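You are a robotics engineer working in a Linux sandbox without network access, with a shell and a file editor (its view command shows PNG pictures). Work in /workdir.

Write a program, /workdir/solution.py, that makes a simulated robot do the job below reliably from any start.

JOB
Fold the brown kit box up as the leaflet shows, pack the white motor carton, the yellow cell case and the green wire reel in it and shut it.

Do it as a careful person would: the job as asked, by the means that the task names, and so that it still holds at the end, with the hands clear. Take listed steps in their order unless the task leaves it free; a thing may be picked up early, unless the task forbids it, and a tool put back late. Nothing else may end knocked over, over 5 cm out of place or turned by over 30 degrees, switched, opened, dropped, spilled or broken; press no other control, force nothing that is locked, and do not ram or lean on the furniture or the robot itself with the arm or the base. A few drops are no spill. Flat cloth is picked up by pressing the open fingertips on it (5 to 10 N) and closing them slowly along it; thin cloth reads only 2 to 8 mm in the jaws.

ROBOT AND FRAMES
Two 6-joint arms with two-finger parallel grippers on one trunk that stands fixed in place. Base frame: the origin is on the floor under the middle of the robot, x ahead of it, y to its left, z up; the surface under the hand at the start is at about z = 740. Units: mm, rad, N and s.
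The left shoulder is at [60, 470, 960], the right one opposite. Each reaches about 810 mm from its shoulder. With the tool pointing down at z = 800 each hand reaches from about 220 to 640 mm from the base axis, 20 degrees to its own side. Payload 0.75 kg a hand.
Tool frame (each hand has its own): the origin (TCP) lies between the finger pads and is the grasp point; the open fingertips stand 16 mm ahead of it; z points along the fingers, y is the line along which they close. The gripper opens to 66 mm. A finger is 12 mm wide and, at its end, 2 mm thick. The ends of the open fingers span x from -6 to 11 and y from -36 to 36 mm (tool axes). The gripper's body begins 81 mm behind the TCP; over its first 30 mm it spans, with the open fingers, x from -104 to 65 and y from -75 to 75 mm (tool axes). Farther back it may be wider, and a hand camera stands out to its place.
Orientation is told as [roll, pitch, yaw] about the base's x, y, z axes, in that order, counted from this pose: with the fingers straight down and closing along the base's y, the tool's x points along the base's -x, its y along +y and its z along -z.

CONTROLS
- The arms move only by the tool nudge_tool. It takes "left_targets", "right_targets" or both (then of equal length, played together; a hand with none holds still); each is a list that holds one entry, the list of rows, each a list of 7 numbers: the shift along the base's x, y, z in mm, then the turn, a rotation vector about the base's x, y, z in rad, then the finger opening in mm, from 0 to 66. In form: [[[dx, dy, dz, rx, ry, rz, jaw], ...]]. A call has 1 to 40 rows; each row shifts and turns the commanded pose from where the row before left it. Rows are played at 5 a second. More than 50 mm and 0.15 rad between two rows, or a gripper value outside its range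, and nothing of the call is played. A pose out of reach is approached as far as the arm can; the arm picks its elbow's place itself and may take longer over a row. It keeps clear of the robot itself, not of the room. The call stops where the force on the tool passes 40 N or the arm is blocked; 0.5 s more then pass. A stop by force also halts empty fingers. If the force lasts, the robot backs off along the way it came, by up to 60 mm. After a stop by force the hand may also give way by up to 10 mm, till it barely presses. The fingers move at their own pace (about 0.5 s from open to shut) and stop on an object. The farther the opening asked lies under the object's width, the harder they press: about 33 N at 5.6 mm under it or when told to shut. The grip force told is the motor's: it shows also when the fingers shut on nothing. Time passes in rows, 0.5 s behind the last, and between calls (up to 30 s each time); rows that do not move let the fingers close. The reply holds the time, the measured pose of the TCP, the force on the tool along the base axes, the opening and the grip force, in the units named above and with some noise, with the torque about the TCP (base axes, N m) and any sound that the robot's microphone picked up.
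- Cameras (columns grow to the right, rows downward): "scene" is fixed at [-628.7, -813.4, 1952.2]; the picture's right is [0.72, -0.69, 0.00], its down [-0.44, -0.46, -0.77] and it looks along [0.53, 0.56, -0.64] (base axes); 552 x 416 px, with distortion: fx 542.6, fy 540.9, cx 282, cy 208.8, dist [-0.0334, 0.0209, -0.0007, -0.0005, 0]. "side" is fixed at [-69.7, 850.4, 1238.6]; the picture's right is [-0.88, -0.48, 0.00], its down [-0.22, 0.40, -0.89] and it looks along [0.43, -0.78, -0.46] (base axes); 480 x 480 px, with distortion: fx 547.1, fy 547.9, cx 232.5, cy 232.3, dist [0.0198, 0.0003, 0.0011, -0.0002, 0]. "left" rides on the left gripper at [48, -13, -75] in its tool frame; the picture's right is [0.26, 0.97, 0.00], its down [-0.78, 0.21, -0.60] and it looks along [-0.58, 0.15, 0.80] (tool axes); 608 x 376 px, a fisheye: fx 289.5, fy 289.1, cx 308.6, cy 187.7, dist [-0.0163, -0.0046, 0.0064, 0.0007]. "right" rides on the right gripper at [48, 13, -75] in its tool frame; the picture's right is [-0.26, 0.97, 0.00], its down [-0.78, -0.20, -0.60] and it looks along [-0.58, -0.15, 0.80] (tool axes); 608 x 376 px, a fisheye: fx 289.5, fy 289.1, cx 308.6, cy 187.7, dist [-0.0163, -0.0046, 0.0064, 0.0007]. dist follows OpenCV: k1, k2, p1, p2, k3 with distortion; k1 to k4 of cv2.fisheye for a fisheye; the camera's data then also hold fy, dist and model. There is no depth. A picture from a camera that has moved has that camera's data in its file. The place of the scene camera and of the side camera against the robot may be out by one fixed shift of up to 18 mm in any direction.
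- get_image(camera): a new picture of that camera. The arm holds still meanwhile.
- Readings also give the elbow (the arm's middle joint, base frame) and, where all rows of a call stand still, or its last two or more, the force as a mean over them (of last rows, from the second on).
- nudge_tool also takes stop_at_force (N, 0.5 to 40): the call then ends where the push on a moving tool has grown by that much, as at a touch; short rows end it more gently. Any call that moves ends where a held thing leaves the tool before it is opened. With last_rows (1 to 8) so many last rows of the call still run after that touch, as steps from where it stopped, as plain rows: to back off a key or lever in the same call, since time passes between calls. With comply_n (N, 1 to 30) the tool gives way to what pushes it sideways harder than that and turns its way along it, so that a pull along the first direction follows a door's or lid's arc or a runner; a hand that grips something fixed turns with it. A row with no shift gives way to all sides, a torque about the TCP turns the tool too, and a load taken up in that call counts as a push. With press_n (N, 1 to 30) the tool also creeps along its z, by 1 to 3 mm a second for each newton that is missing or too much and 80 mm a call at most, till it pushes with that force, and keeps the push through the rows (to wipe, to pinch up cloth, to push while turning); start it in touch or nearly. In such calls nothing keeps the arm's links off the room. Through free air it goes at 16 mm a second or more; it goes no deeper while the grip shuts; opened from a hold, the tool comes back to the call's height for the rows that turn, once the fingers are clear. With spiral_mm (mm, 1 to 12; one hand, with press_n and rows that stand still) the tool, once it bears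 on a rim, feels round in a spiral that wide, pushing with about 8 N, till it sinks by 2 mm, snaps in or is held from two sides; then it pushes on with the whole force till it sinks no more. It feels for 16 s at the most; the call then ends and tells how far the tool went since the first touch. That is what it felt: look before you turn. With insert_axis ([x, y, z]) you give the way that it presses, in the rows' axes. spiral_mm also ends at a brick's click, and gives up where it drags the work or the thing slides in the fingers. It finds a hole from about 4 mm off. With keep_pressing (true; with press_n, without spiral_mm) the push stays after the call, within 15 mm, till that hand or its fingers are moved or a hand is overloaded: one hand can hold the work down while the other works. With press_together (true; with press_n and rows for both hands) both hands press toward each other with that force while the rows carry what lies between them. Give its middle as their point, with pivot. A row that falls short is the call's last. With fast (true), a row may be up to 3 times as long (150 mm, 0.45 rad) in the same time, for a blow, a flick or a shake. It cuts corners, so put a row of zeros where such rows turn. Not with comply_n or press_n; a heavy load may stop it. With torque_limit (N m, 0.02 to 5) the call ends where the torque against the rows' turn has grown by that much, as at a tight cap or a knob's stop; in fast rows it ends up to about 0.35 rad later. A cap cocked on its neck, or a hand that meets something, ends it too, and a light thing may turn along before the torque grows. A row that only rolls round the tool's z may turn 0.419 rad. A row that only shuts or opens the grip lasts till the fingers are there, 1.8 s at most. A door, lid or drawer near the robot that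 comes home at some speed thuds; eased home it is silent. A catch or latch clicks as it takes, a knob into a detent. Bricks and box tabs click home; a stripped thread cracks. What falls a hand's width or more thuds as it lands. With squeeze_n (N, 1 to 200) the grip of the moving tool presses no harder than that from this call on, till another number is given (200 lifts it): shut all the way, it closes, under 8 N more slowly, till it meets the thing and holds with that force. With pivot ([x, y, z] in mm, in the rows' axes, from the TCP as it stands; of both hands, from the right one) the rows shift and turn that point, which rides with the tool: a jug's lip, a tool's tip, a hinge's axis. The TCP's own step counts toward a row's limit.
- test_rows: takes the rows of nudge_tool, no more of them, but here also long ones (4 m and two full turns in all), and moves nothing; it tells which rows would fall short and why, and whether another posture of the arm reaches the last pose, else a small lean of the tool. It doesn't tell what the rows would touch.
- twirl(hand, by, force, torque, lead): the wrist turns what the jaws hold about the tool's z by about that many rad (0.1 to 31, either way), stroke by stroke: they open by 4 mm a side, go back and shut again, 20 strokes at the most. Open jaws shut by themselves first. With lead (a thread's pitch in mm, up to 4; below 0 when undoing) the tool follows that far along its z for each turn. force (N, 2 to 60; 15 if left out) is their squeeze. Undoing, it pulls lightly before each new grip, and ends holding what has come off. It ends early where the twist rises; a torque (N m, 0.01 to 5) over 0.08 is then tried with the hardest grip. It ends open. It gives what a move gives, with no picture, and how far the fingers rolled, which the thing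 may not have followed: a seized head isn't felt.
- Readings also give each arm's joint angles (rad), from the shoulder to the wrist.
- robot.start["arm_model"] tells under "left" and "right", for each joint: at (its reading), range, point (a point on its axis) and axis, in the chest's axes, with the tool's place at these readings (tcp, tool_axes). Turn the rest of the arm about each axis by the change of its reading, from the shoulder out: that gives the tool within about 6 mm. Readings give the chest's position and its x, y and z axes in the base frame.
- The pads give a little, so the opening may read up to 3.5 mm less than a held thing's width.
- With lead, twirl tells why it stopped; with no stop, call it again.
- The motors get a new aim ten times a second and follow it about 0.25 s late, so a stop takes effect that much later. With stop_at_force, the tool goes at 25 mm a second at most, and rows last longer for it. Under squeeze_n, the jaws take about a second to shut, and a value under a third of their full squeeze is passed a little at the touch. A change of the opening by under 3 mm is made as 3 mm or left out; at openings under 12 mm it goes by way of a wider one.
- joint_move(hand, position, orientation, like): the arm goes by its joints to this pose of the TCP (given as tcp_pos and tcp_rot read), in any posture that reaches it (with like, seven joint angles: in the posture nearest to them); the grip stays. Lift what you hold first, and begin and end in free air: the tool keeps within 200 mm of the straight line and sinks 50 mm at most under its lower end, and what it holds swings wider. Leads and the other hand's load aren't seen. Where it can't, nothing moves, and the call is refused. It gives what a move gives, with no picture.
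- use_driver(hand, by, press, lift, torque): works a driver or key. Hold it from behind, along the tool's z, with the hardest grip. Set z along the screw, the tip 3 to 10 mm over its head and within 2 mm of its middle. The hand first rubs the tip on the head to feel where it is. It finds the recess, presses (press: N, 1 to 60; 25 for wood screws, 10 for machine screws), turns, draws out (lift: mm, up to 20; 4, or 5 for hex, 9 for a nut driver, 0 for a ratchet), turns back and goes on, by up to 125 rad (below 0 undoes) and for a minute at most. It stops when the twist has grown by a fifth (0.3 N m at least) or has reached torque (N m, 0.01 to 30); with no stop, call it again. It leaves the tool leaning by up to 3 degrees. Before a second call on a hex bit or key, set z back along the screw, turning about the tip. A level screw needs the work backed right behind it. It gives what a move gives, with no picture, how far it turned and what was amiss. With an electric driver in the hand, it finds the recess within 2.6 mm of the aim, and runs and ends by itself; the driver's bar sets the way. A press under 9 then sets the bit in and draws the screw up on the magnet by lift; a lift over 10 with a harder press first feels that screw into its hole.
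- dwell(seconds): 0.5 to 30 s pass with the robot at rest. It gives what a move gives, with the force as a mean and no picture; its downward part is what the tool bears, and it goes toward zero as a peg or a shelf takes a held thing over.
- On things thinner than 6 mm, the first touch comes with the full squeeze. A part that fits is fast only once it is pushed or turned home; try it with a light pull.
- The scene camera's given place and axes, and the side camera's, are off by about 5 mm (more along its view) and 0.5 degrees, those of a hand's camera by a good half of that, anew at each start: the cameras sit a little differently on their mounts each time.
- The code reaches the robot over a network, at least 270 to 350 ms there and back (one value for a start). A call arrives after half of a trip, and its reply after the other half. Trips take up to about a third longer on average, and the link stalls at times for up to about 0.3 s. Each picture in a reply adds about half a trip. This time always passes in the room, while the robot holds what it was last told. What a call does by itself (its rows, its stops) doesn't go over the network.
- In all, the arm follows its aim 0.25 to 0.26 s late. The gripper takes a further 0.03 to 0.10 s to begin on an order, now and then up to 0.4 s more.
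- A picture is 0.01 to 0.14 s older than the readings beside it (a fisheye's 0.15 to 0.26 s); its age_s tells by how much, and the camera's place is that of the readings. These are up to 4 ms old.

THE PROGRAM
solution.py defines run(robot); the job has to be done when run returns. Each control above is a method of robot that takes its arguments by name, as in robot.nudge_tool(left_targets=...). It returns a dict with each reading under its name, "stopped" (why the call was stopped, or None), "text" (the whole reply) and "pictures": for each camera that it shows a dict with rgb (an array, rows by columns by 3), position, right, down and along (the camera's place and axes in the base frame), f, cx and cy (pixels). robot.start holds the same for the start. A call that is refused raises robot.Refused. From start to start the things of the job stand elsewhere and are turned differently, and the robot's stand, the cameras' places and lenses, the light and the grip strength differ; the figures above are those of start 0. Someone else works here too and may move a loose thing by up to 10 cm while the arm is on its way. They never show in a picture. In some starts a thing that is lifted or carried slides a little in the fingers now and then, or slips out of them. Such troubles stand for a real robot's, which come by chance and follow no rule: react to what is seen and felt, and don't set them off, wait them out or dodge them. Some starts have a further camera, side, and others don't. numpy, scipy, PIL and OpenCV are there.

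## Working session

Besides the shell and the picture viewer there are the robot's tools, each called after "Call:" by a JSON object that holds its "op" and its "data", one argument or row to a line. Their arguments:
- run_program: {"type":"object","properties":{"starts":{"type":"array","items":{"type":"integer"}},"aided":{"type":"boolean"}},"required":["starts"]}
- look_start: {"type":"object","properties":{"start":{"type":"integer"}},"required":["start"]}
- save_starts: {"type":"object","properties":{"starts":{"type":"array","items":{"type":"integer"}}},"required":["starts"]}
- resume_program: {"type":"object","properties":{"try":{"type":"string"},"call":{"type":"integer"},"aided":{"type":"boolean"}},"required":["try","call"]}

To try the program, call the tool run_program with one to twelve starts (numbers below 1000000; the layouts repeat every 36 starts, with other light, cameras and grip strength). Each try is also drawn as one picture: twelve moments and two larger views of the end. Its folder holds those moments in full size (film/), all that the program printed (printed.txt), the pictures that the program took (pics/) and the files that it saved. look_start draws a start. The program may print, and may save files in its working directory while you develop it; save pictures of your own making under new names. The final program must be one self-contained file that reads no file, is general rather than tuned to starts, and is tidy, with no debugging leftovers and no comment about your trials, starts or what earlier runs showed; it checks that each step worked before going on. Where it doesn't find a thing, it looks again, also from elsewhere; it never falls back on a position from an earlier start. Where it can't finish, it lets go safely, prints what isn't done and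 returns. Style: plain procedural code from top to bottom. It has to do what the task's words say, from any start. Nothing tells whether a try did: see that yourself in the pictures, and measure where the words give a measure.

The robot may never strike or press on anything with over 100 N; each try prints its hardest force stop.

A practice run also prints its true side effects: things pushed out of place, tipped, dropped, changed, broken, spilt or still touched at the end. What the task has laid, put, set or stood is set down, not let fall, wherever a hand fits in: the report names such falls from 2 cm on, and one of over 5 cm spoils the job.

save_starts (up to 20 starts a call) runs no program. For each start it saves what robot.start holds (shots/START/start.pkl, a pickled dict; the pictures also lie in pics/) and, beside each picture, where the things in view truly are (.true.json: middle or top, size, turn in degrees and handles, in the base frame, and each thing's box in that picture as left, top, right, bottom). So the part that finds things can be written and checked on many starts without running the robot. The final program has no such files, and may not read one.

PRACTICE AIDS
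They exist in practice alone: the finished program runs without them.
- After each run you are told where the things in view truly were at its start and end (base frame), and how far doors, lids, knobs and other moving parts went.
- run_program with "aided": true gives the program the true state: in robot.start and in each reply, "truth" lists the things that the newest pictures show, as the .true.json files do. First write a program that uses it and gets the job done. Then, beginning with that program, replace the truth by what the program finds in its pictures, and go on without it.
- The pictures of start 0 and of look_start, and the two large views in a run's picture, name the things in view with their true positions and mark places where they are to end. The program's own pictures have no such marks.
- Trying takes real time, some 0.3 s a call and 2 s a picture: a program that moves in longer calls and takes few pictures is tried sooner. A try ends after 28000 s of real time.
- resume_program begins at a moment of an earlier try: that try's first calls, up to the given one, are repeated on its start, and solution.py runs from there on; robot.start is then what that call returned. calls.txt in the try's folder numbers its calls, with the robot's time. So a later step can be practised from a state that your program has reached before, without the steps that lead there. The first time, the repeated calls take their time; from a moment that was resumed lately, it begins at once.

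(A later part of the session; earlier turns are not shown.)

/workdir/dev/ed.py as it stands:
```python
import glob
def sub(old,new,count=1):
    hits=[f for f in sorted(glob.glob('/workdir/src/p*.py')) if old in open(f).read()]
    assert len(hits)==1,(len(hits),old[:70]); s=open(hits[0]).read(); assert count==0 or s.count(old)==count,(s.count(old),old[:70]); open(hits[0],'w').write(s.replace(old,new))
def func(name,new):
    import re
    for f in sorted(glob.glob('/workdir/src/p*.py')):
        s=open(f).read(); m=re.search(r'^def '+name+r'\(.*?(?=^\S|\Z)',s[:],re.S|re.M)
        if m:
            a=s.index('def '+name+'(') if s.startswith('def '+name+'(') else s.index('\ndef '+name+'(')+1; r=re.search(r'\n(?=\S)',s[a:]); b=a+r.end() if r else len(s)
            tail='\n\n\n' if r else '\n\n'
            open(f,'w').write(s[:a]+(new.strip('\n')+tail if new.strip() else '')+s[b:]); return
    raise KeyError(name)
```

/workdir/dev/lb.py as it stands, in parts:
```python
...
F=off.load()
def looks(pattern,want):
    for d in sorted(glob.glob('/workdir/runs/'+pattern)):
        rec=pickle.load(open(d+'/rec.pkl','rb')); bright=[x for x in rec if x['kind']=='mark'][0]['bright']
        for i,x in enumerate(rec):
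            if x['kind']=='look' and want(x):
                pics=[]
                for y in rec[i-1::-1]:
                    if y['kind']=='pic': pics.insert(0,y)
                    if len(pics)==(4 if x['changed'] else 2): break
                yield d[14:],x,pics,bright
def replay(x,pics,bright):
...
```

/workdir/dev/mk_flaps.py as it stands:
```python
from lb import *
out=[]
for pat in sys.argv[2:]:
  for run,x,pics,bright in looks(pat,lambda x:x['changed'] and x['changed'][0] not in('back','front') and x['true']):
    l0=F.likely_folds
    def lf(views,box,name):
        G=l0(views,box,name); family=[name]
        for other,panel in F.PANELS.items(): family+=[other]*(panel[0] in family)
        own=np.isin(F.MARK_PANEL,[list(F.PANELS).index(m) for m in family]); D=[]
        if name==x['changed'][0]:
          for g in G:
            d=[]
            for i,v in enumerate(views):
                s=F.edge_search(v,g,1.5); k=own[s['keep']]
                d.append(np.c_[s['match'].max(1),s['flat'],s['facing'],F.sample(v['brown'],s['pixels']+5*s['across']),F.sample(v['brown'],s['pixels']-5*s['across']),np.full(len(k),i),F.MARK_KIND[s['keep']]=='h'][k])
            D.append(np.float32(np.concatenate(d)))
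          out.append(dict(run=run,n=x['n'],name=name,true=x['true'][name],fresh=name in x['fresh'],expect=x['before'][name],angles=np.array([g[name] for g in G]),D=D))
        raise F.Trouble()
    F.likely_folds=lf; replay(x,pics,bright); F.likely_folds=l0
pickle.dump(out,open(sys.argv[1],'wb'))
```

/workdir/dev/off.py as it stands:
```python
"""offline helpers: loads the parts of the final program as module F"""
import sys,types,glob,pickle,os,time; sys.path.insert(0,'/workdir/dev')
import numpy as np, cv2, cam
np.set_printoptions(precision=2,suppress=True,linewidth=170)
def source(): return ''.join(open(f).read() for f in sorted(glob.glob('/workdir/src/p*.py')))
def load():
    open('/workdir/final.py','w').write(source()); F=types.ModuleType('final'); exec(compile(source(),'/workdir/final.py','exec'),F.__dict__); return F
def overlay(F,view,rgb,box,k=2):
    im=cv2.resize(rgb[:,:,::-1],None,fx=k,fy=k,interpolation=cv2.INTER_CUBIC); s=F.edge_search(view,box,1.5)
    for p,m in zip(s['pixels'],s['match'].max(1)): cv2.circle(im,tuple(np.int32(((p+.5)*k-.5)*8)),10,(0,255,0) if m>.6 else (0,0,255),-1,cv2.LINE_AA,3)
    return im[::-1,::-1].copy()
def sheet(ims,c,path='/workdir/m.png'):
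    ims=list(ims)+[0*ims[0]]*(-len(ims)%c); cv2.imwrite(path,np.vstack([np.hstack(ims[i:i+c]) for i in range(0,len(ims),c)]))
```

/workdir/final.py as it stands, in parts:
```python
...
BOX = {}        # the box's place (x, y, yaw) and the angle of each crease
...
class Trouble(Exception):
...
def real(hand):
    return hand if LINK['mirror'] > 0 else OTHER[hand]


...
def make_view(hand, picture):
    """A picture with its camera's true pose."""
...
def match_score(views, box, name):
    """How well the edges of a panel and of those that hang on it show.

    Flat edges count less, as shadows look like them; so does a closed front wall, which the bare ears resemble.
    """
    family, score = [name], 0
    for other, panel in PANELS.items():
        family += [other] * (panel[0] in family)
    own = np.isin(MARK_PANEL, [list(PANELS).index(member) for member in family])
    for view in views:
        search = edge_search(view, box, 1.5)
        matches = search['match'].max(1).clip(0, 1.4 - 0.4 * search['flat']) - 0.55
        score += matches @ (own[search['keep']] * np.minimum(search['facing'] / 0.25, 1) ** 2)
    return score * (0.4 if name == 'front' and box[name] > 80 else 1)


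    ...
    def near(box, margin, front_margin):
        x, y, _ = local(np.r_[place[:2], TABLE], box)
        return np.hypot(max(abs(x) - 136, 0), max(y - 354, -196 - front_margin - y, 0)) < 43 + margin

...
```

```bash
cd /workdir/dev; python - <<'E'
s=open('lb.py').read()
s=s.replace("rec=pickle.load(open(d+'/rec.pkl','rb')); bright=[x for x in rec if x['kind']=='mark'][0]['bright']","rec=pickle.load(open(d+'/rec.pkl','rb')); marks=[x for x in rec if x['kind']=='mark']\n        if not marks: continue\n        bright=marks[0]['bright']")
open('lb.py','w').write(s)
E
time python mk_flaps.py ../cache/fl2.pkl '113_*' '112_start[3-9]*' 2>&1 | tail -5; ls -la ../cache/fl*; cat ../src/p3_see.py
```

```text
-rw-r--r-- 1 agent agent 22101847 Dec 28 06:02 ../cache/fl1.pkl
-rw-r--r-- 1 agent agent 22186984 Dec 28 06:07 ../cache/fl2.pkl

# ---------------------------------------------------------------- the box as a model of hinged panels

def cut_blank():
    """For each panel: parent, hinge point, hinge axis, outline, and its edges (o free, h hinge, c cut, - unused)."""
    panels = {
        'base': (None, None, None, [(86.5, -91.5), (86.5, 91.5), (-86.5, 91.5), (-86.5, -91.5)], '----'),
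        'front': ('base', (0, -91.5), (-1, 0), [(87.5, -91.5), (-87.5, -91.5), (-87.5, -140.5), (87.5, -140.5)],
                  'hc-c'),
        'top': ('front', (0, -140.5), (-1, 0), [(83, -140.5), (-83, -140.5), (-83, -147.4), (83, -147.4)], '----'),
        'inner': ('top', (0, -147.4), (-1, 0),
                  [(83, -147.4), (-83, -147.4), (-80, -193), (-64, -193), (-63, -196), (-31, -196), (-30, -193),
                   (30, -193), (31, -196), (63, -196), (64, -193), (80, -193)], '-oo-o-o-o-oo'),
        'back': ('base', (0, 91.5), (1, 0), [(-87.5, 91.5), (87.5, 91.5), (87.5, 140.6), (-87.5, 140.6)], 'hc-c'),
        'lid': ('back', (0, 140.6), (1, 0), [(-82, 140.2), (82, 140.2), (82, 313.5), (-82, 313.5)], 'h---'),
        'flap': ('lid', (0, 313.5), (1, 0), [(-76, 313.5), (76, 313.5), (66, 353.7), (-66, 353.7)], 'hooo')}
    for s, end in ((1, '+'), (-1, '-')):
        for name, parent, point, axis, outline, edges in (
                ('side', 'base', (86.5, 0), (0, -1), [(86.5, 88), (86.5, -88), (135.5, -88), (135.5, 88)], 'h-o-'),
                ('front ear', 'side' + end, (0, -88), (-1, 0),
                 [(133.5, -87.3), (89.5, -87.3), (89.5, -147.5), (122.5, -147.5), (133.5, -127)], 'hcooo'),
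                ('back ear', 'side' + end, (0, 88), (1, 0),
                 [(89.5, 88), (134, 88), (134, 126), (122.5, 144.5), (89.5, 144.5)], 'hoooc'),
                ('wing', 'lid', (82, 0), (0, -1),
                 [(82, 304), (82, 147), (95, 151), (110.5, 167.5), (122.5, 190), (122.5, 293)], 'h-oooo')):
            outline = [(s * x, y) for x, y in outline]
            if s < 0:
                outline, edges = outline[1::-1] + outline[:1:-1], edges[0] + edges[:0:-1]
            panels[name + end] = (parent, (s * point[0], point[1]), (axis[0], s * axis[1]), outline, edges)
    return panels


def edge_marks():
    """Points along the blank's edges: their panel, flat place, outward normal and kind of edge."""
    lines = [('top', (80, -147), (-80, -147), 'h'), ('front', (80, -140), (-80, -140), 'h'),
             ('base', (30, -84.6), (64, -84.6), 'c'), ('base', (-64, -84.6), (-30, -84.6), 'c')]
    for name, (_, _, _, outline, edges) in PANELS.items():
        lines += [(name, a, b, kind) for a, b, kind in zip(outline, outline[1:] + outline[:1], edges) if kind != '-']
    marks = []
    for name, a, b, kind in lines:
        along = np.subtract(b, a)
        count = max(1, int(np.linalg.norm(along) / 8))
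        marks += [(list(PANELS).index(name), np.r_[a + along * (i + 0.5) / count, 0],
                   unit([along[1], -along[0], 0]), kind) for i in range(count)]
    return [np.array(column) for column in zip(*marks)]


def panel_map():
    """The flat blank at 1 mm a cell, about cell (400, 400): each cell holds its panel's number, or 255."""
    cells = np.full((800, 800), 255, np.uint8)
    for number, panel in enumerate(PANELS.values()):
        cv2.fillPoly(cells, [np.int32(np.round(panel[3])) + 400], number)
    return cells


PANELS = cut_blank()
MARK_PANEL, MARK_AT, MARK_OUT, MARK_KIND = edge_marks()
PANEL_MAP = panel_map()


def placed(box):
    """For each panel the rotation and the shift that take its flat middle plane to the base frame."""
    tilted = turn('x', box.get('roll', 0)) @ turn('y', box.get('pitch', 0))
    frames = {'base': (tilted @ turn('z', box['yaw']), np.array([box['x'], box['y'], TABLE + 1.5 + box.get('z', 0)]))}
    for name, (parent, point, axis, _, _) in list(PANELS.items())[1:]:
        axes, origin = frames[parent]
        fold, point = rotation(np.r_[axis, 0] * np.radians(box.get(name, 0))), np.r_[point, 0]
        frames[name] = axes @ fold, origin + axes @ (point - fold @ point)
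    return [np.array(column) for column in zip(*frames.values())]


def world(point):
    return turn('z', BOX['yaw']) @ np.asarray(point, float) + [BOX['x'], BOX['y'], TABLE]


def turned(axes):
    return turn('z', BOX['yaw']) @ axes


def local(point, box=BOX):
    return (point - np.array([box['x'], box['y'], TABLE])) @ turn('z', box['yaw'])


# ---------------------------------------------------------------- pictures

def nominal_mount(hand):
    """The camera's place and axes in the tool frame; in the mirrored world its axes are mirrored too."""
    real = SIDE[hand] * LINK['mirror']
    flip = np.diag([1, LINK['mirror'], 1])
    return flip @ [48.2, -12.85 * real, -75.1], flip @ turn('z', 90 - 14.85 * real) @ turn('x', -36.62)


def camera_pose(hand, q, calibration):
    """Where the camera truly is: the calibration holds six joint offsets and the mount's shift and turn."""
    tcp, tool = forward(hand, q + calibration[:6])
    place, axes = nominal_mount(hand)
    return tcp + tool @ (place + calibration[6:9]), tool @ rotation(calibration[9:]) @ axes


def project(view, points):
    ray = (points - view['eye']) @ view['axes']
    radius = np.hypot(ray[..., 0], ray[..., 1]) + 1e-9
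    angle = np.minimum(np.arctan2(radius, ray[..., 2]), 1.5)
    scale = angle * np.polyval(np.r_[view['dist'][::-1], 1], angle ** 2) / radius
    return ray[..., :2] * scale[..., None] * view['focal'] + view['centre']


def sample(image, pixels):
    """The image at these pixels; zero outside it."""
    grid = np.float32(pixels).reshape(len(pixels), -1, 2)
    return cv2.remap(image, grid, None, cv2.INTER_LINEAR).reshape(pixels.shape[:-1] + image.shape[2:])


def table_points(xs, ys, z=TABLE):
    return np.stack(np.meshgrid(xs, ys, [z], indexing='ij'), -1)[:, :, 0]


def make_view(hand, picture):
    """A picture with its camera's true pose."""
    flip = np.diag([1, LINK['mirror'], 1])
    place, axes = nominal_mount(hand)
    tool = flip @ np.array([picture['right'], picture['down'], picture['along']]).T @ axes.T
    q = inverse(hand, flip @ picture['position'] - tool @ place, tool, ARM[hand]['q'])
    eye, axes = camera_pose(hand, q, ARM[hand]['calibration'])
    return {'hand': hand, 'q': q, 'eye': eye, 'axes': axes, 'rgb': picture['rgb'], 'dist': np.array(picture['dist']),
            'focal': (picture['f'], picture['fy']), 'centre': (picture['cx'], picture['cy'])}


def filtered(view):
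    """A copy of the view with its colours against the table's, masks for what is in the clear, and edge filters."""
    def derivative(image, blur, dx, dy):
        return cv2.Sobel(cv2.GaussianBlur(image, (0, 0), blur), -1, dx, dy, ksize=3) / (8 if dx + dy == 1 else 4)

    arm, logs = ARM[view['hand']], np.log(np.float32(view['rgb']) + 4)
    red, green, blue = cv2.split(cv2.GaussianBlur(logs, (0, 0), 0.9))
    colours = np.dstack([(red + green + blue) / 3, red - blue, red + blue - 2 * green])
    if 'table' not in arm:
        seen = sample(colours, project(view, table_points(np.arange(300, 560, 8), np.arange(-460, 500, 8))))
        arm['table'] = np.median(seen[seen[..., 0] > np.percentile(seen[..., 0], 98) - 0.7], 0)
    light, warmth, hue = cv2.split(np.float32(colours - arm['table']))

    arm['brightest'] = np.maximum(arm['brightest'], light + warmth)     # what has always been dark is the gripper
    clear = cv2.erode(np.float32(arm['brightest'] > -0.9), np.ones((9, 9)), borderValue=0)
    brown = np.float32((np.abs(warmth) < 0.22) & (light > -1.1))
    brown = cv2.erode(cv2.morphologyEx(brown, cv2.MORPH_CLOSE, np.ones((7, 7))), np.ones((9, 9))) * clear

    grey = logs.mean(2)
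    slopes = np.dstack([derivative(image, blur, *order) for image, blur in ((grey, 0.8), (hue, 1.3))
                        for order in ((1, 0), (0, 1))])
    return {**view, 'light': light, 'warmth': warmth, 'hue': hue, 'clear': clear, 'brown': brown, 'slopes': slopes,
            'steepest': cv2.dilate(np.hypot(*cv2.split(slopes)[:2]), np.ones((7, 7))),
            'bends': np.dstack([derivative(grey, 1.2, *order) for order in ((2, 0), (1, 1), (0, 2))])}


# ---------------------------------------------------------------- finding the box in pictures

def visible_marks(view, box):
    """The edge marks that no panel hides: their numbers, their places on their panels, and whether they lie flat."""
    axes, origins = placed(box)
    own = axes[MARK_PANEL]
    points = np.einsum('nij,nj->ni', own, MARK_AT) + origins[MARK_PANEL]
    to_eye = np.einsum('nji,nj->ni', own, view['eye'] - points)
    flat = (np.einsum('nj,j->n', own[:, :, 2], axes[0, :, 2]) > 0.995) & (points[:, 2] < origins[0, 2] + 25)
    fold = np.array([box.get(name, 0) for name in PANELS])[MARK_PANEL]
    face = np.sign(to_eye[:, 2])
    outline = (MARK_KIND == 'o') | (MARK_KIND == 'c') & ~flat
    spots = MARK_AT.copy()
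    spots[:, 2] = face * np.where(outline & ((to_eye * MARK_OUT).sum(1) > 0), -1.0, 1.5)
    inside = (MARK_KIND == 'h') & (face > 0)
    spots -= MARK_OUT * (inside * 1.5 * np.tan(np.radians(np.clip(fold, 0, 110)) / 2))[:, None]
    spots += MARK_OUT * ((MARK_KIND == 'c') & flat & (MARK_PANEL > 0))[:, None]
    points = np.einsum('nij,nj->ni', own, spots) + origins[MARK_PANEL]
    eyes = np.einsum('pji,pj->pi', axes, view['eye'] - origins)[:, None]
    ends = np.einsum('pji,pnj->pni', axes, points - origins[:, None])
    share = eyes[..., 2:] / (eyes[..., 2:] - ends[..., 2:] + 1e-9)
    cells = np.clip(eyes + share * (ends - eyes) + 400.5, 0, 799).astype(int)
    numbers = np.arange(len(PANELS))[:, None]
    hidden = (PANEL_MAP[cells[..., 1], cells[..., 0]] == numbers) & (numbers != MARK_PANEL)
    hidden &= (share[..., 0] > 0) & (share[..., 0] < 1)
    keep = np.flatnonzero(~hidden.any(0))
    return keep, spots[keep], flat[keep], np.abs(unit(to_eye)[keep, 2])


def mark_pixels(view, frames, keep, spots):
    axes, origins = frames
    return project(view, np.einsum('nij,nj->ni', axes[MARK_PANEL[keep]], spots) + origins[MARK_PANEL[keep]])


def edge_search(view, box, reach):
    """How much the picture looks like each mark's edge, at steps of up to reach pixels across that edge."""
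    keep, spots, flat, facing = visible_marks(view, box)
    upright = 'z' not in box
    frames, out, kind = placed(box), MARK_OUT[keep], MARK_KIND[keep][:, None]
    pixels = mark_pixels(view, frames, keep, spots)
    along = mark_pixels(view, frames, keep, spots + np.cross([0, 0, 1], out)) - pixels
    across = unit(along[:, ::-1] * [1, -1])
    across *= np.where(((mark_pixels(view, frames, keep, spots + out) - pixels) * across).sum(1) < 0, -1, 1)[:, None]
    steps = np.arange(-reach, reach + 0.1, 0.5 if reach < 10 else 1.0)
    line = pixels[:, None] + steps[:, None] * across[:, None]
    patch = line[:, :, None] + np.linspace(-4, 4, 5)[:, None] * along[:, None, None]
    slopes, bends = sample(view['slopes'], patch).mean(2), sample(view['bends'], patch).mean(2)
    nx, ny = across[:, :1], across[:, 1:]
    step = (slopes[..., 0] * nx + slopes[..., 1] * ny) / 0.04
    steepest = sample(view['steepest'], patch).mean(2) / 0.04 + 1e-6
    hue = -(slopes[..., 2] * nx + slopes[..., 3] * ny) / 0.011
    groove = (bends[..., 0] * nx * nx + 2 * bends[..., 1] * nx * ny + bends[..., 2] * ny * ny) / 0.01
    lying = np.where(kind == 'o', 0.5 * np.minimum(np.abs(step), 1.6) + 0.7 * np.clip(hue, -1, 1)
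                     + 0.2 * np.clip(step, -1, 1), np.clip(groove / np.where(kind == 'h', 1, 2.5), -1, 1.3))
    lying *= np.where(kind == 'o', np.clip(2.5 / steepest, 0, 1) ** 2, 1)
    raised = np.minimum(0.6 * np.log2(1 + np.abs(step)), 1.4) * np.clip(np.abs(step) / steepest / 0.7, 0, 1) ** 2
    raised = np.maximum(raised, np.clip(groove / 2, 0, 1.4) * np.clip(3 / steepest, 0, 1) ** 2)
    match = np.where(flat[:, None] | (kind == 'h'), np.maximum(lying, 0.7 * raised * upright), raised)
    valid = sample(view['clear' if upright else 'brown'], line) > 0.9
    use = (valid.mean(1) > 0.5) & (np.linalg.norm(along, axis=1) > 0.25)
    return {'keep': keep[use], 'spots': spots[use], 'pixels': pixels[use], 'across': across[use], 'steps': steps,
            'match': (match * valid)[use], 'flat': flat[use], 'facing': facing[use]}


def fit_box(views, box, spread, reaches=(12, 6, 3)):
    """Draws the model's edges onto the pictures'. spread tells which of the box's numbers may change, and how far.

    Returns the box, the information matrix of those numbers, and how many marks found their edge of how many in view.
    """
    names, prior = list(spread), np.array(list(spread.values()), float) ** -2
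    first = np.array([box.get(name, 0.0) for name in names])
    values = first.copy()

    def with_values(numbers):
        return {**box, **dict(zip(names, numbers))}

    for reach in reaches:
        searches = [edge_search(view, with_values(values), reach) for view in views]
        match, steps = np.concatenate([s['match'] for s in searches]), searches[0]['steps']

        def shifts(numbers):
            frames = placed(with_values(numbers))
            moved = [mark_pixels(view, frames, s['keep'], s['spots']) - s['pixels'] for view, s in zip(views, searches)]
            return np.concatenate([(by * s['across']).sum(1) for by, s in zip(moved, searches)])

        slope = np.array([shifts(values + 0.1 * e) / 0.1 for e in np.eye(len(names))]).T
        liking = np.exp(4 * np.minimum(match, 1.1) + 1.5 * match) * (match > 0.15)
        move = np.zeros(len(names))
        for width in np.repeat([0.55 * reach, 0.4 * reach, 0.3 * reach], 3):
            miss = steps - (slope @ move)[:, None]
            weights = liking * np.exp(-0.5 * (miss / width) ** 2)
            total = weights.sum(1) + 1e-9
            sure = total / (total + 12 * width / (steps[1] - steps[0]))
            mean = (weights * miss).sum(1) / total
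            variance = (weights * miss ** 2).sum(1) / total - mean ** 2
            trust = sure / (0.15 * variance + 0.25 + (0.25 * width) ** 2)
            information = slope.T @ (trust[:, None] * slope)
            move += np.linalg.solve(information + np.diag(prior),
                                    slope.T @ (trust * mean) - prior * (values + move - first))
        values = values + move
    return with_values(values), information, sure.sum(), len(sure)


def blank_guesses(views):
    """Likely places of the flat blank, which is a shade darker and less yellow than the table; the best first."""
    xs, ys = np.arange(-160, 1000, 5), np.arange(-700, 760, 5)
    grid = table_points(xs, ys)
    card, weight = 0, 0.05
    for view in views:
        pixels = project(view, grid)
        known = sample(view['brown'], pixels)
        shade = sample(cv2.GaussianBlur(view['hue'] / 0.08 - view['light'] / 0.2, (0, 0), 1), pixels) * known
        shade -= cv2.GaussianBlur(shade, (0, 0), 7) / (cv2.GaussianBlur(known, (0, 0), 7) + 1e-3)
        share = known * (400 / np.linalg.norm(grid - view['eye'], axis=-1)) ** 4
        card, weight = card + share * np.clip(shade, -0.3, 0.3), weight + share
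    blank = np.float32(PANEL_MAP < 255)
    for x, y, _ in MARK_AT[MARK_KIND != 'o']:
        cv2.circle(blank, (int(x) + 400, int(y) + 400), 5, 1.7, -1)
    blank = cv2.GaussianBlur(blank, (0, 0), 6) - cv2.GaussianBlur(blank, (0, 0), 35)
    around = table_points(np.arange(-400, 401, 5), np.arange(-400, 401, 5), 0)
    peaks = []
    for yaw in range(0, 360, 3):
        shape = sample(blank, (around @ turn('z', yaw))[..., :2] + 400)
        _, score, _, (column, row) = cv2.minMaxLoc(cv2.matchTemplate(np.float32(card / weight), shape, cv2.TM_CCORR))
        peaks.append((score, xs[row] + 400.0, ys[column] + 400.0, float(yaw)))
    guesses = []
    for _, x, y, yaw in sorted(peaks, reverse=True):
        if all(abs(wrapped(yaw - other['yaw'])) > 12 for other in guesses):
            guesses.append({'x': x, 'y': y, 'yaw': yaw})
    return guesses[:5]


def blank_in_view(view, box):
    """The flat blank's full pose as one camera sees it, which takes in that camera's own error."""
    spread = {'x': 30, 'y': 30, 'z': 12, 'roll': 3, 'pitch': 3, 'yaw': 5}
    starts = [box] + [{**box, key: box[key] + shift} for key in 'xy' for shift in (14, -14)]
    return max((fit_box([view], start, spread, (22, 12, 6, 3)) for start in starts), key=lambda fit: fit[2])

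real	2m8.626s
user	2m5.181s
sys	0m1.593s
```

```bash
cd /workdir/dev; cat > fl_eval.py <<'E'
import pickle, numpy as np
R=pickle.load(open('../cache/fl1.pkl','rb'))+pickle.load(open('../cache/fl2.pkl','rb'))
print(len(R))
def base(d,r,a):
    m,flat,facing,bo,bi,v,h=d.T
    return ((np.clip(m,0,1.4-0.4*flat)-0.55)*np.minimum(facing/0.25,1)**2).sum()
def mk(wout=1,prior=0,cap=20,both=False):
    def f(d,r,a):
        m,flat,facing,bo,bi,v,h=d.T
        s=(np.clip(m,0,1.4-0.4*flat)-0.55)*np.minimum(facing/0.25,1)**2
        ok=np.minimum(bo,bi) if both else bo
        s=s*(wout+(1-wout)*ok)
        return s.sum()-prior*min(abs(a-r['expect']),cap)
    return f
V={'base':base,'w0.5':mk(0.5),'w0':mk(0),'b0.5':mk(0.5,both=True),'b0':mk(0,both=True),'p0.3':mk(1,0.3),'w0.5p0.3':mk(0.5,0.3),'b.5p.3':mk(0.5,0.3,both=True)}
for k,f in V.items():
    M={}
    for r in R:
        s=np.array([f(d,r,a) for d,a in zip(r['D'],r['angles'])])
        e=np.abs(r['angles']-r['true']); near=e<=8; far=e>12
        if not near.any(): continue
        kind='ear' if 'ear' in r['name'] else r['name'][:4]
        M.setdefault(kind,[]).append((s[near].max()-s[far].max(),r['run'],r['n'],r['name'],round(r['true']),r['angles'][s.argmax()],round(r['expect'])))
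    print('==',k)
    for kind,v in M.items():
        v.sort(); m=np.array([x[0] for x in v])
        print('  ',kind,len(v),'neg',(m<0).sum(),'<5',(m<5).sum(),'low',np.round(m[:14]).astype(int),'med',round(np.median(m)))
    if k in('base','w0.5'):
        for kind,v in M.items():
            for x in v[:14]:
                if x[0]<2: print('      ',np.round(x[0],1),*x[1:])
E
python fl_eval.py
```

```text
286
== base
   side 77 neg 1 <5 5 low [-5  3  4  4  5  6  6 16 21 23 30 31 34 40] med 77
   ear 116 neg 29 <5 29 low [-60 -59 -59 -58 -58 -57 -57 -57 -56 -55 -55 -55 -54 -54] med 24
   wing 67 neg 15 <5 17 low [-57 -55 -52 -10  -6  -6  -5  -4  -4  -3  -3  -3  -3  -3] med 11
   flap 26 neg 0 <5 0 low [33 35 35 36 36 36 37 38 39 39 40 40 40 40] med 40
       -4.5 113_start7 205 side- 0 12.0 13
       -60.4 112_start31 338 back ear- 0 87.0 88
       -59.1 112_start2 294 back ear- 0 87.0 88
       -58.9 120_start21 297 back ear- 0 87.0 88
       -58.2 113_start8 375 back ear- 0 90.0 88
       -57.6 113_start6 301 back ear- 0 90.0 88
       -57.0 120_start22 294 back ear- 0 87.0 88
       -56.7 112_start1 301 back ear- 0 87.0 88
       -56.5 120_start14 426 back ear- 0 87.0 88
       -55.9 120_start16 301 back ear- 0 90.0 88
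       -55.5 113_start12 301 back ear- 0 87.0 88
       -55.4 112_start29 389 back ear- 0 87.0 88
       -54.9 113_start3 309 back ear- 0 90.0 88
       -54.4 120_start13 301 back ear- 0 87.0 88
       -54.0 113_start9 331 back ear- 0 90.0 88
       -57.2 112_start29 542 wing- 0 72.0 74
       -54.8 112_start2 437 wing- 0 78.0 74
       -52.4 112_start32 454 wing- 0 75.0 74
       -9.7 120_start20 636 wing+ 87 57.0 77
       -6.3 120_start20 510 wing+ 86 57.0 77
       -5.9 120_start20 678 wing+ 87 57.0 77
       -4.9 120_start20 594 wing+ 86 57.0 77
       -4.0 120_start20 468 wing+ 84 57.0 77
       -3.6 120_start20 573 wing+ 86 57.0 77
       -3.5 120_start20 657 wing+ 87 57.0 77
       -3.2 120_start20 489 wing+ 86 57.0 77
       -3.0 120_start20 447 wing+ 76 57.0 74
       -2.6 120_start20 615 wing+ 86 57.0 77
       -2.6 120_start20 552 wing+ 86 60.0 77
== w0.5
   side 77 neg 1 <5 5 low [-5  3  4  4  5  6  6 16 20 22 23 30 34 37] med 74
   ear 116 neg 29 <5 29 low [-62 -60 -60 -59 -58 -58 -58 -58 -58 -57 -56 -56 -56 -55] med 23
   wing 67 neg 16 <5 21 low [-57 -54 -53  -9  -6  -4  -4  -3  -3  -3  -3  -3  -3  -2] med 11
   flap 26 neg 0 <5 0 low [33 34 35 35 35 36 36 37 38 39 39 39 40 40] med 40
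       -4.5 113_start7 205 side- 0 12.0 13
       -62.2 112_start31 338 back ear- 0 87.0 88
       -59.8 120_start21 297 back ear- 0 87.0 88
       -59.6 120_start14 426 back ear- 0 87.0 88
       -59.5 113_start8 375 back ear- 0 90.0 88
       -58.5 112_start2 294 back ear- 0 90.0 88
       -57.7 112_start1 301 back ear- 0 87.0 88
       -57.6 113_start6 301 back ear- 0 90.0 88
       -57.6 120_start22 294 back ear- 0 87.0 88
       -57.5 112_start29 389 back ear- 0 87.0 88
       -56.5 113_start3 309 back ear- 0 90.0 88
       -56.3 112_start35 366 back ear- 0 90.0 88
       -55.8 113_start1 358 back ear- 0 90.0 88
       -55.7 120_start16 301 back ear- 0 90.0 88
       -55.5 120_start15 294 back ear- 0 87.0 88
       -57.2 112_start29 542 wing- 0 72.0 74
       -54.1 112_start2 437 wing- 0 78.0 74
       -52.8 112_start32 454 wing- 0 75.0 74
       -9.4 120_start20 447 wing+ 76 57.0 74
       -5.9 120_start20 636 wing+ 87 57.0 77
       -3.6 120_start20 468 wing+ 84 57.0 77
       -3.6 120_start20 510 wing+ 86 57.0 77
       -3.2 120_start20 615 wing+ 86 57.0 77
       -3.2 120_start20 573 wing+ 86 57.0 77
       -3.1 120_start20 657 wing+ 87 57.0 77
       -3.0 120_start20 678 wing+ 87 57.0 77
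       -2.9 120_start20 552 wing+ 86 60.0 77
       -2.7 120_start20 489 wing+ 86 57.0 77
       -2.2 120_start20 594 wing+ 86 57.0 77
== w0
   side 77 neg 2 <5 6 low [-15  -5   3   4   4   5   6   6  16  19  23  30  34  42] med 71
   ear 116 neg 29 <5 29 low [-63 -63 -61 -61 -60 -59 -59 -58 -58 -58 -58 -58 -58 -57] med 23
   wing 67 neg 16 <5 26 low [-57 -53 -53 -17 -13  -5  -2  -1  -1  -1  -1  -1  -1   0] med 9
   flap 26 neg 0 <5 0 low [32 32 32 35 35 35 35 35 37 38 38 39 39 40] med 39
== b0.5
   side 77 neg 1 <5 5 low [-5  3  4  4  5  6  6 16 20 23 30 33 33 35] med 71
   ear 116 neg 29 <5 29 low [-52 -52 -51 -49 -49 -47 -46 -46 -45 -45 -45 -45 -45 -44] med 21
   wing 67 neg 15 <5 20 low [-57 -54 -52 -10  -6  -6  -4  -3  -3  -3  -3  -3  -3  -2] med 11
   flap 26 neg 0 <5 0 low [27 27 29 31 33 34 35 35 36 37 37 38 39 40] med 39
== b0
   side 77 neg 1 <5 5 low [-5  3  4  4  5  6  6  7 16 19 23 30 31 35] med 65
   ear 116 neg 29 <5 35 low [-48 -47 -43 -42 -41 -40 -39 -37 -37 -37 -36 -35 -35 -34] med 20
   wing 67 neg 17 <5 26 low [-57 -53 -52 -13  -6  -5  -3  -2  -1  -1  -1  -1  -1   0] med 10
   flap 26 neg 0 <5 0 low [15 16 19 28 30 31 33 34 34 35 35 37 38 38] med 38
== p0.3
   side 77 neg 1 <5 1 low [-6  6  6  7  8  8  9 20 24 26 33 35 36 45] med 81
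   ear 116 neg 29 <5 29 low [-66 -65 -65 -64 -63 -63 -62 -62 -61 -61 -61 -60 -60 -60] med 27
   wing 67 neg 7 <5 15 low [-63 -60 -58  -6  -2  -2  -1   0   1   1   1   2   2   2] med 16
   flap 26 neg 0 <5 0 low [34 35 36 37 37 37 37 39 40 40 41 41 41 41] med 41
== w0.5p0.3
   side 77 neg 1 <5 1 low [-6  6  6  7  8  8  9 20 23 26 26 33 36 42] med 77
   ear 116 neg 29 <5 29 low [-68 -66 -65 -65 -64 -63 -63 -63 -63 -62 -62 -61 -61 -61] med 27
   wing 67 neg 6 <5 17 low [-63 -59 -58  -5  -3   0   0   1   1   1   1   1   1   2] med 14
   flap 26 neg 0 <5 0 low [34 34 35 36 37 37 37 37 39 40 40 40 40 41] med 41
== b.5p.3
   side 77 neg 1 <5 1 low [-6  6  6  7  8  8  9 20 23 25 33 34 37 40] med 74
   ear 116 neg 29 <5 29 low [-57 -57 -56 -55 -55 -53 -52 -51 -51 -51 -50 -50 -50 -50] med 25
   wing 67 neg 6 <5 16 low [-63 -59 -58  -5  -3  -2   0   0   0   1   1   1   1   2] med 14
   flap 26 neg 0 <5 0 low [28 28 30 33 33 36 36 36 37 37 37 39 40 40] med 40
```

```bash
cd /workdir/dev; cat >> fl_eval.py <<'E'
print()
for r in R:
    if r['name']=='wing+':
        s=np.array([base(d,r,a) for d,a in zip(r['D'],r['angles'])])
        print(r['run'],r['n'],round(r['true']),round(r['expect']),' '.join('%3.0f'%x for x in s[[0,3,5,8,11,13]]),'|',' '.join('%3.0f'%x for x in s[15:]))
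print(R[0]['angles'][15:])
E
python fl_eval.py | tail -48
```

```text
== b.5p.3
   side 77 neg 1 <5 1 low [-6  6  6  7  8  8  9 20 23 25 33 34 37 40] med 74
   ear 116 neg 29 <5 29 low [-57 -57 -56 -55 -55 -53 -52 -51 -51 -51 -50 -50 -50 -50] med 25
   wing 67 neg 6 <5 16 low [-63 -59 -58  -5  -3  -2   0   0   0   1   1   1   1   2] med 14
   flap 26 neg 0 <5 0 low [28 28 30 33 33 36 36 36 37 37 37 39 40 40] med 40

120_start13 407 0 0  49  81  75  52  36  36 |  36  35  33  29  22  16  11  11  11  11   9   8   8   8   7   8  10  13
120_start13 451 76 74  15  41  40  39  42  43 |  42  38  37  40  42  40  38  36  49  50  55  57  49  31  22  19  19  17
120_start14 541 74 74  19  44  43  39  41  45 |  46  45  42  40  40  41  43  55  61  62  58  55  50  35  27  20  18  17
120_start15 396 0 0  50  79  74  51  40  38 |  36  33  33  28  24  22  19  18  17  17  15  14  13  12   9   9   9  11
120_start15 440 74 74  13  25  25  26  27  31 |  36  38  38  38  38  36  37  47  58  60  60  57  32  22  20  19  17  17
120_start16 422 75 74  26  42  42  43  42  42 |  46  48  53  55  54  52  48  50  60  61  57  56  52  41  32  31  33  29
120_start17 393 77 74  24  41  42  43  42  42 |  43  46  51  53  53  52  44  45  54  64  63  59  57  42  27  24  24  24
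120_start18 528 74 74  23  44  43  41  40  41 |  46  49  51  51  49  46  48  57  61  60  57  55  48  35  25  20  18  19
120_start19 426 71 74  26  42  41  39  37  41 |  47  49  51  52  50  49  57  66  64  58  55  49  33  28  25  26  28  26
120_start20 447 76 74  28  54  53  47  44  47 |  52  55  60  65  68  67  61  55  58  65  62  59  52  34  28  27  27  27
120_start20 468 84 77  27  52  53  41  43  47 |  49  49  54  58  60  60  53  44  32  32  44  51  56  54  49  42  38  37
120_start20 489 86 77  28  52  52  40  43  48 |  47  48  53  58  60  59  51  40  29  26  32  44  57  53  50  45  41  39
120_start20 510 86 77  27  54  53  39  42  47 |  48  47  53  57  59  58  50  38  28  23  33  44  52  53  50  48  42  39
120_start20 531 86 77  28  54  54  37  43  49 |  48  48  51  55  58  56  50  39  29  25  30  42  57  54  50  46  43  41
120_start20 552 86 77  28  53  53  38  43  48 |  48  49  53  58  59  59  52  40  29  24  32  42  57  53  50  45  41  39
120_start20 573 86 77  28  53  53  38  42  47 |  47  48  52  56  59  58  51  40  29  25  26  40  55  53  50  47  42  40
120_start20 594 86 77  26  52  53  38  43  48 |  47  49  53  56  58  58  50  39  28  24  29  42  53  53  50  46  43  42
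120_start20 615 86 77  27  51  51  38  43  49 |  48  50  54  58  59  58  50  38  28  24  29  41  56  53  50  46  41  40
120_start20 636 87 77  29  55  55  38  43  49 |  48  49  53  57  59  58  50  38  27  22  27  41  49  49  50  48  44  42
120_start20 657 87 77  30  57  56  37  44  49 |  48  49  54  58  58  57  48  36  27  23  27  41  55  52  49  47  43  43
120_start20 678 87 77  29  52  51  37  42  47 |  46  47  53  56  58  57  48  37  28  23  27  40  50  52  49  48  45  44
120_start21 410 76 74  19  38  36  35  34  38 |  42  42  41  41  42  45  43  49  58  58  55  54  49  34  25  21  20  20
120_start22 398 0 0  52  76  69  51  40  39 |  37  37  37  34  31  28  22  20  19  17  16  15  15  15  12  10  11  13
120_start22 442 75 74   9  30  32  35  37  37 |  41  44  45  48  49  45  42  45  54  60  60  59  42  25  21  20  19  18
112_start2 405 74 74  13  31  32  34  38  42 |  40  41  44  48  51  52  51  55  60  59  56  54  44  30  27  27  23  19
112_start29 510 74 74  17  34  35  37  40  42 |  42  41  42  50  52  50  47  51  59  60  56  57  55  44  29  23  23  22
113_start0 398 76 74  17  41  41  41  39  41 |  46  48  49  47  47  45  41  44  49  52  50  49  48  39  29  25  26  26
113_start1 473 75 74  13  33  33  33  36  39 |  41  41  40  42  47  51  48  48  54  58  54  52  47  38  27  23  23  24
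113_start10 462 76 74  23  37  37  34  37  41 |  43  42  37  38  42  44  46  51  54  58  56  54  49  35  27  25  25  21
113_start11 395 76 74  23  35  36  37  36  38 |  40  39  37  38  41  41  43  50  53  54  53  53  49  37  27  25  25  23
113_start12 414 75 74  30  56  54  41  43  45 |  45  44  43  46  49  51  48  48  61  61  56  54  46  29  24  22  21  24
113_start3 422 75 74   6  27  27  32  40  44 |  45  44  43  41  38  36  34  47  59  59  56  54  49  36  25  18  16  16
113_start6 436 76 74  13  35  37  36  39  41 |  41  41  42  43  49  51  45  40  53  57  55  53  52  46  31  24  21  21
113_start7 498 75 74  26  40  41  40  36  36 |  39  43  46  50  51  49  46  54  57  60  56  55  47  35  26  23  23  23
113_start8 486 75 74  21  40  43  45  44  39 |  38  39  45  49  52  52  49  53  57  60  57  56  50  36  29  26  24  24
113_start9 454 75 74  15  37  35  35  38  42 |  47  47  47  44  41  41  42  49  51  54  50  48  43  29  22  18  17  19
112_start31 453 77 74   9  32  32  33  34  38 |  38  38  38  38  38  42  40  36  48  54  55  54  53  44  29  21  17  16
112_start32 422 74 74  14  38  38  40  41  42 |  42  41  42  46  50  50  48  58  60  67  63  59  56  39  28  24  24  25
112_start35 477 74 74  18  39  38  37  42  47 |  48  47  49  52  52  49  46  55  63  61  56  54  49  35  25  26  28  26
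112_start4 414 75 74  19  42  41  41  44  47 |  49  47  45  41  39  36  36  47  56  60  56  54  50  33  26  22  22  22
112_start5 472 77 74  14  38  41  44  44  43 |  39  39  42  43  45  44  41  43  51  61  62  60  57  44  27  24  23  24
[45. 48. 51. 54. 57. 60. 63. 66. 69. 72. 75. 78. 81. 84. 87. 90. 93. 96.]
```

```bash
cd /workdir/dev; cat > /tmp/v.py <<'E'
from lb import *
for run,x,pics,bright in looks('120_start20',lambda x:x['n']==510):
    replay(x,pics,bright)
    ims=[]
    for y in pics:
        p=dict(y['pic']); p['rgb']=cv2.imdecode(p['rgb'],1)
        for g in F.SIDE: F.ARM[g]=dict(y['st']['ARM'][g],brightest=bright[g])
        v=F.make_view(F.real(y['cam']),p); print(v['eye'].round())
        ims.append(p['rgb'][:,:,::-1])
    cv2.imwrite('/tmp/v.png',np.vstack([np.hstack(ims[:2]),np.hstack(ims[2:])]))
E
PYTHONPATH=.:$PYTHONPATH python /tmp/v.py
```

```text
[ 248.  293. 1078.]
[ 254. -269. 1071.]
[ 396.  365. 1078.]
[ 398. -339. 1071.]
```

View /tmp/v.png

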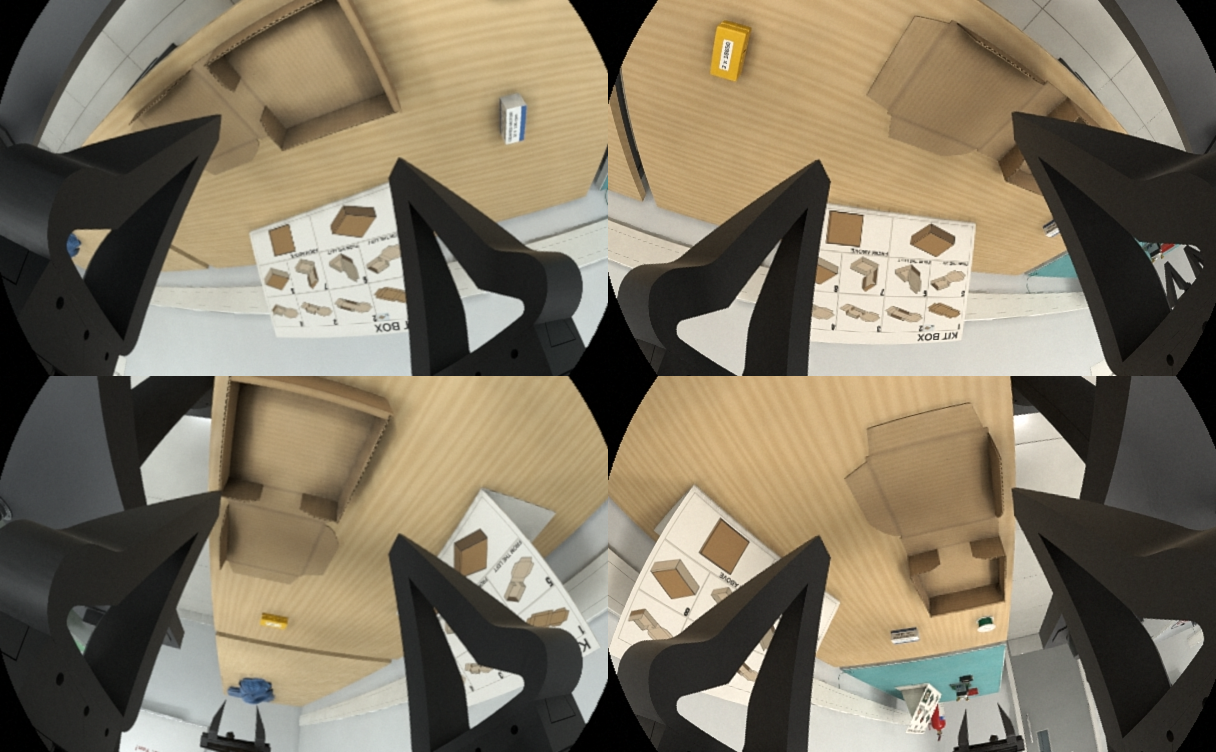

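```bash
cd /workdir/dev; python - <<'E'
import pickle, numpy as np
R=pickle.load(open('../cache/fl1.pkl','rb'))+pickle.load(open('../cache/fl2.pkl','rb'))
R=[r for r in R if not(abs(r['true'])<0.6 and r['expect']>60)]
def base(d):
    m,flat,facing,bo,bi,v,h=d.T
    return ((np.clip(m,0,1.4-0.4*flat)-0.55)*np.minimum(facing/0.25,1)**2).sum()
for r in R: r['s']=np.array([base(d) for d in r['D']])
for p,dead,cap in ((0,0,20),(0.5,0,20),(0.8,6,20),(1,8,18),(1,8,20),(1.5,9,17)):
    M={}
    for r in R:
        s=r['s']-p*(np.clip(np.abs(r['angles']-r['expect']),dead,cap)-dead)
        e=np.abs(r['angles']-r['true']); near=e<=8; far=e>12
        kind='ear' if 'ear' in r['name'] else r['name'][:4]
        M.setdefault(kind,[]).append((s[near].max()-s[far].max(),r['run'],r['n'],r['name'],round(r['true']),r['angles'][s.argmax()],round(r['expect']),r['angles'][s.argmax()]-r['true']))
    print('==',p,dead,cap)
    for kind,v in M.items():
        v.sort(); m=np.array([x[0] for x in v]); er=np.array([x[-1] for x in v])
        print('  ',kind,len(v),'low',np.round(m[:14]).astype(int),'err',er.min().round(),np.median(er).round(),er.max().round())
print([(r['run'],r['n'],r['name'],round(r['true']),round(r['expect']),r['angles'][r['s'].argmax()]) for r in R if abs(r['true']-r['expect'])>12 and 'start20' not in r['run']])
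E
```

```text
== 0 0 20
   side 77 low [-5  3  4  4  5  6  6 16 21 23 30 31 34 40] err -6.0 -2.0 12.0
   ear 88 low [-41  17  19  19  19  19  19  19  20  20  21  21  21  21] err -2.0 2.0 89.0
   wing 64 low [-10  -6  -6  -5  -4  -4  -3  -3  -3  -3  -3  -1   4   4] err -30.0 -2.0 6.0
   flap 26 low [33 35 35 36 36 36 37 38 39 39 40 40 40 40] err -6.0 -2.0 -0.0
== 0.5 0 20
   side 77 low [-7  8  8  9 10 10 12 23 26 27 35 37 39 48] err -6.0 -2.0 12.0
   ear 88 low [-50  22  24  25  25  25  25  25  25  25  25  26  26  27] err -2.0 2.0 86.0
   wing 64 low [-3  0  1  1  3  4  4  4  4  5  5  7 12 12] err -27.0 -3.0 6.0
   flap 26 low [35 36 37 37 38 38 38 39 41 41 42 42 42 42] err -6.0 -4.0 -2.0
== 0.8 6 20
   side 77 low [-5 10 11 11 13 13 14 24 28 30 33 37 42 51] err -6.0 -2.0 12.0
   ear 88 low [-52  22  25  25  25  25  25  25  25  26  26  26  26  27] err -2.0 2.0 89.0
   wing 64 low [-1  3  3  4  5  5  6  7  7  7  7  9 12 13] err -27.0 -2.0 6.0
   flap 26 low [34 35 36 36 37 37 38 39 40 40 40 41 41 41] err -6.0 -2.0 -0.0
== 1 8 18
   side 77 low [-5 10 11 11 13 13 14 23 28 30 31 35 41 50] err -6.0 -2.0 12.0
   ear 88 low [-51  22  24  24  24  24  24  24  25  25  26  26  26  26] err -2.0 2.0 89.0
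   wing 64 low [-1  4  4  4  5  5  6  6  7  7  7  9 12 13] err -27.0 -2.0 6.0
   flap 26 low [33 35 35 36 36 36 37 38 39 39 40 40 40 40] err -6.0 -2.0 -0.0
== 1 8 20
   side 77 low [-5 10 11 11 13 13 14 23 28 30 31 35 43 52] err -6.0 -2.0 12.0
   ear 88 low [-53  22  24  24  24  24  24  24  25  25  26  26  26  26] err -2.0 2.0 89.0
   wing 64 low [-1  4  4  4  5  5  6  7  7  7  7  9 12 13] err -27.0 -2.0 6.0
   flap 26 low [33 35 35 36 36 36 37 38 39 39 40 40 40 40] err -6.0 -2.0 -0.0
== 1.5 9 17
   side 77 low [-5 12 13 13 15 15 17 26 30 30 32 34 43 52] err -6.0 -2.0 12.0
   ear 88 low [-53  23  25  25  25  25  25  25  26  26  27  27  27  27] err -2.0 2.0 89.0
   wing 64 low [ 1  6  6  6  7  8  8  9  9  9  9 11 13 14] err -7.0 -2.0 6.0
   flap 26 low [33 35 35 36 36 36 37 38 39 39 40 40 40 40] err -6.0 -2.0 -0.0
[('112_start0', 321, 'back ear-', 1, 88, np.float64(90.0)), ('113_start7', 205, 'side-', 0, 13, np.float64(12.0))]
```

```bash
cd /workdir/dev; cp -r ../src src_ctx19; cat > /tmp/e.py <<'E'
from ed import *
sub('''    Flat edges count less, as shadows look like them; so does a closed front wall, which the bare ears resemble.
    """''','''    Flat edges count less, as shadows look like them; so does a closed front wall, which the bare ears resemble.
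    A flap near the angle that it was bent to has a head start, since the table's edge may pass for its edge.
    """''')
sub('''    family, score = [name], 0
''','''    family, score = [name], 12 * (name not in ('front', 'back') and abs(box[name] - BOX[name]) < 12)
''')
E
PYTHONPATH=. python /tmp/e.py; python -c "import off; off.load()"; awk 'length>120' ../final.py; cat > /tmp/v.py <<'E'
from lb import *
for run,x,pics,bright in looks('120_start20',lambda x:x['changed']==('wing+',)):
    b=replay(x,pics,bright); print(x['n'],round(x['true']['wing+']),round(b['wing+']))
E
PYTHONPATH=.:$PYTHONPATH python /tmp/v.py; cat wrapper.py | head -60
```

```text
447 76 77
468 84 82
489 86 85
510 86 88
531 86 87
552 86 83
573 86 88
594 86 88
615 86 86
636 87 89
657 87 87
678 87 89
import sys; sys.path.insert(0,'/workdir/dev')
import harness
def run(robot): harness.go(robot,'')
```

```bash
cd /workdir; cp final.py solution.py; python -m pyflakes solution.py 2>&1 | head; head -12 solution.py
```

```text
python3.13: No module named pyflakes
"""Fold the kit box, pack the motor carton, the cell case and the wire reel in it, and shut it.

Lengths are in mm, forces in N and the box's angles in degrees. The box frame has its origin under the middle of the
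box's bottom, +Y toward the lid and z up from the table. The hand cameras do all the looking.
"""
from itertools import product

import cv2
import numpy as np
from scipy.ndimage import binary_fill_holes
from scipy.optimize import least_squares
from scipy.spatial.transform import Rotation
```

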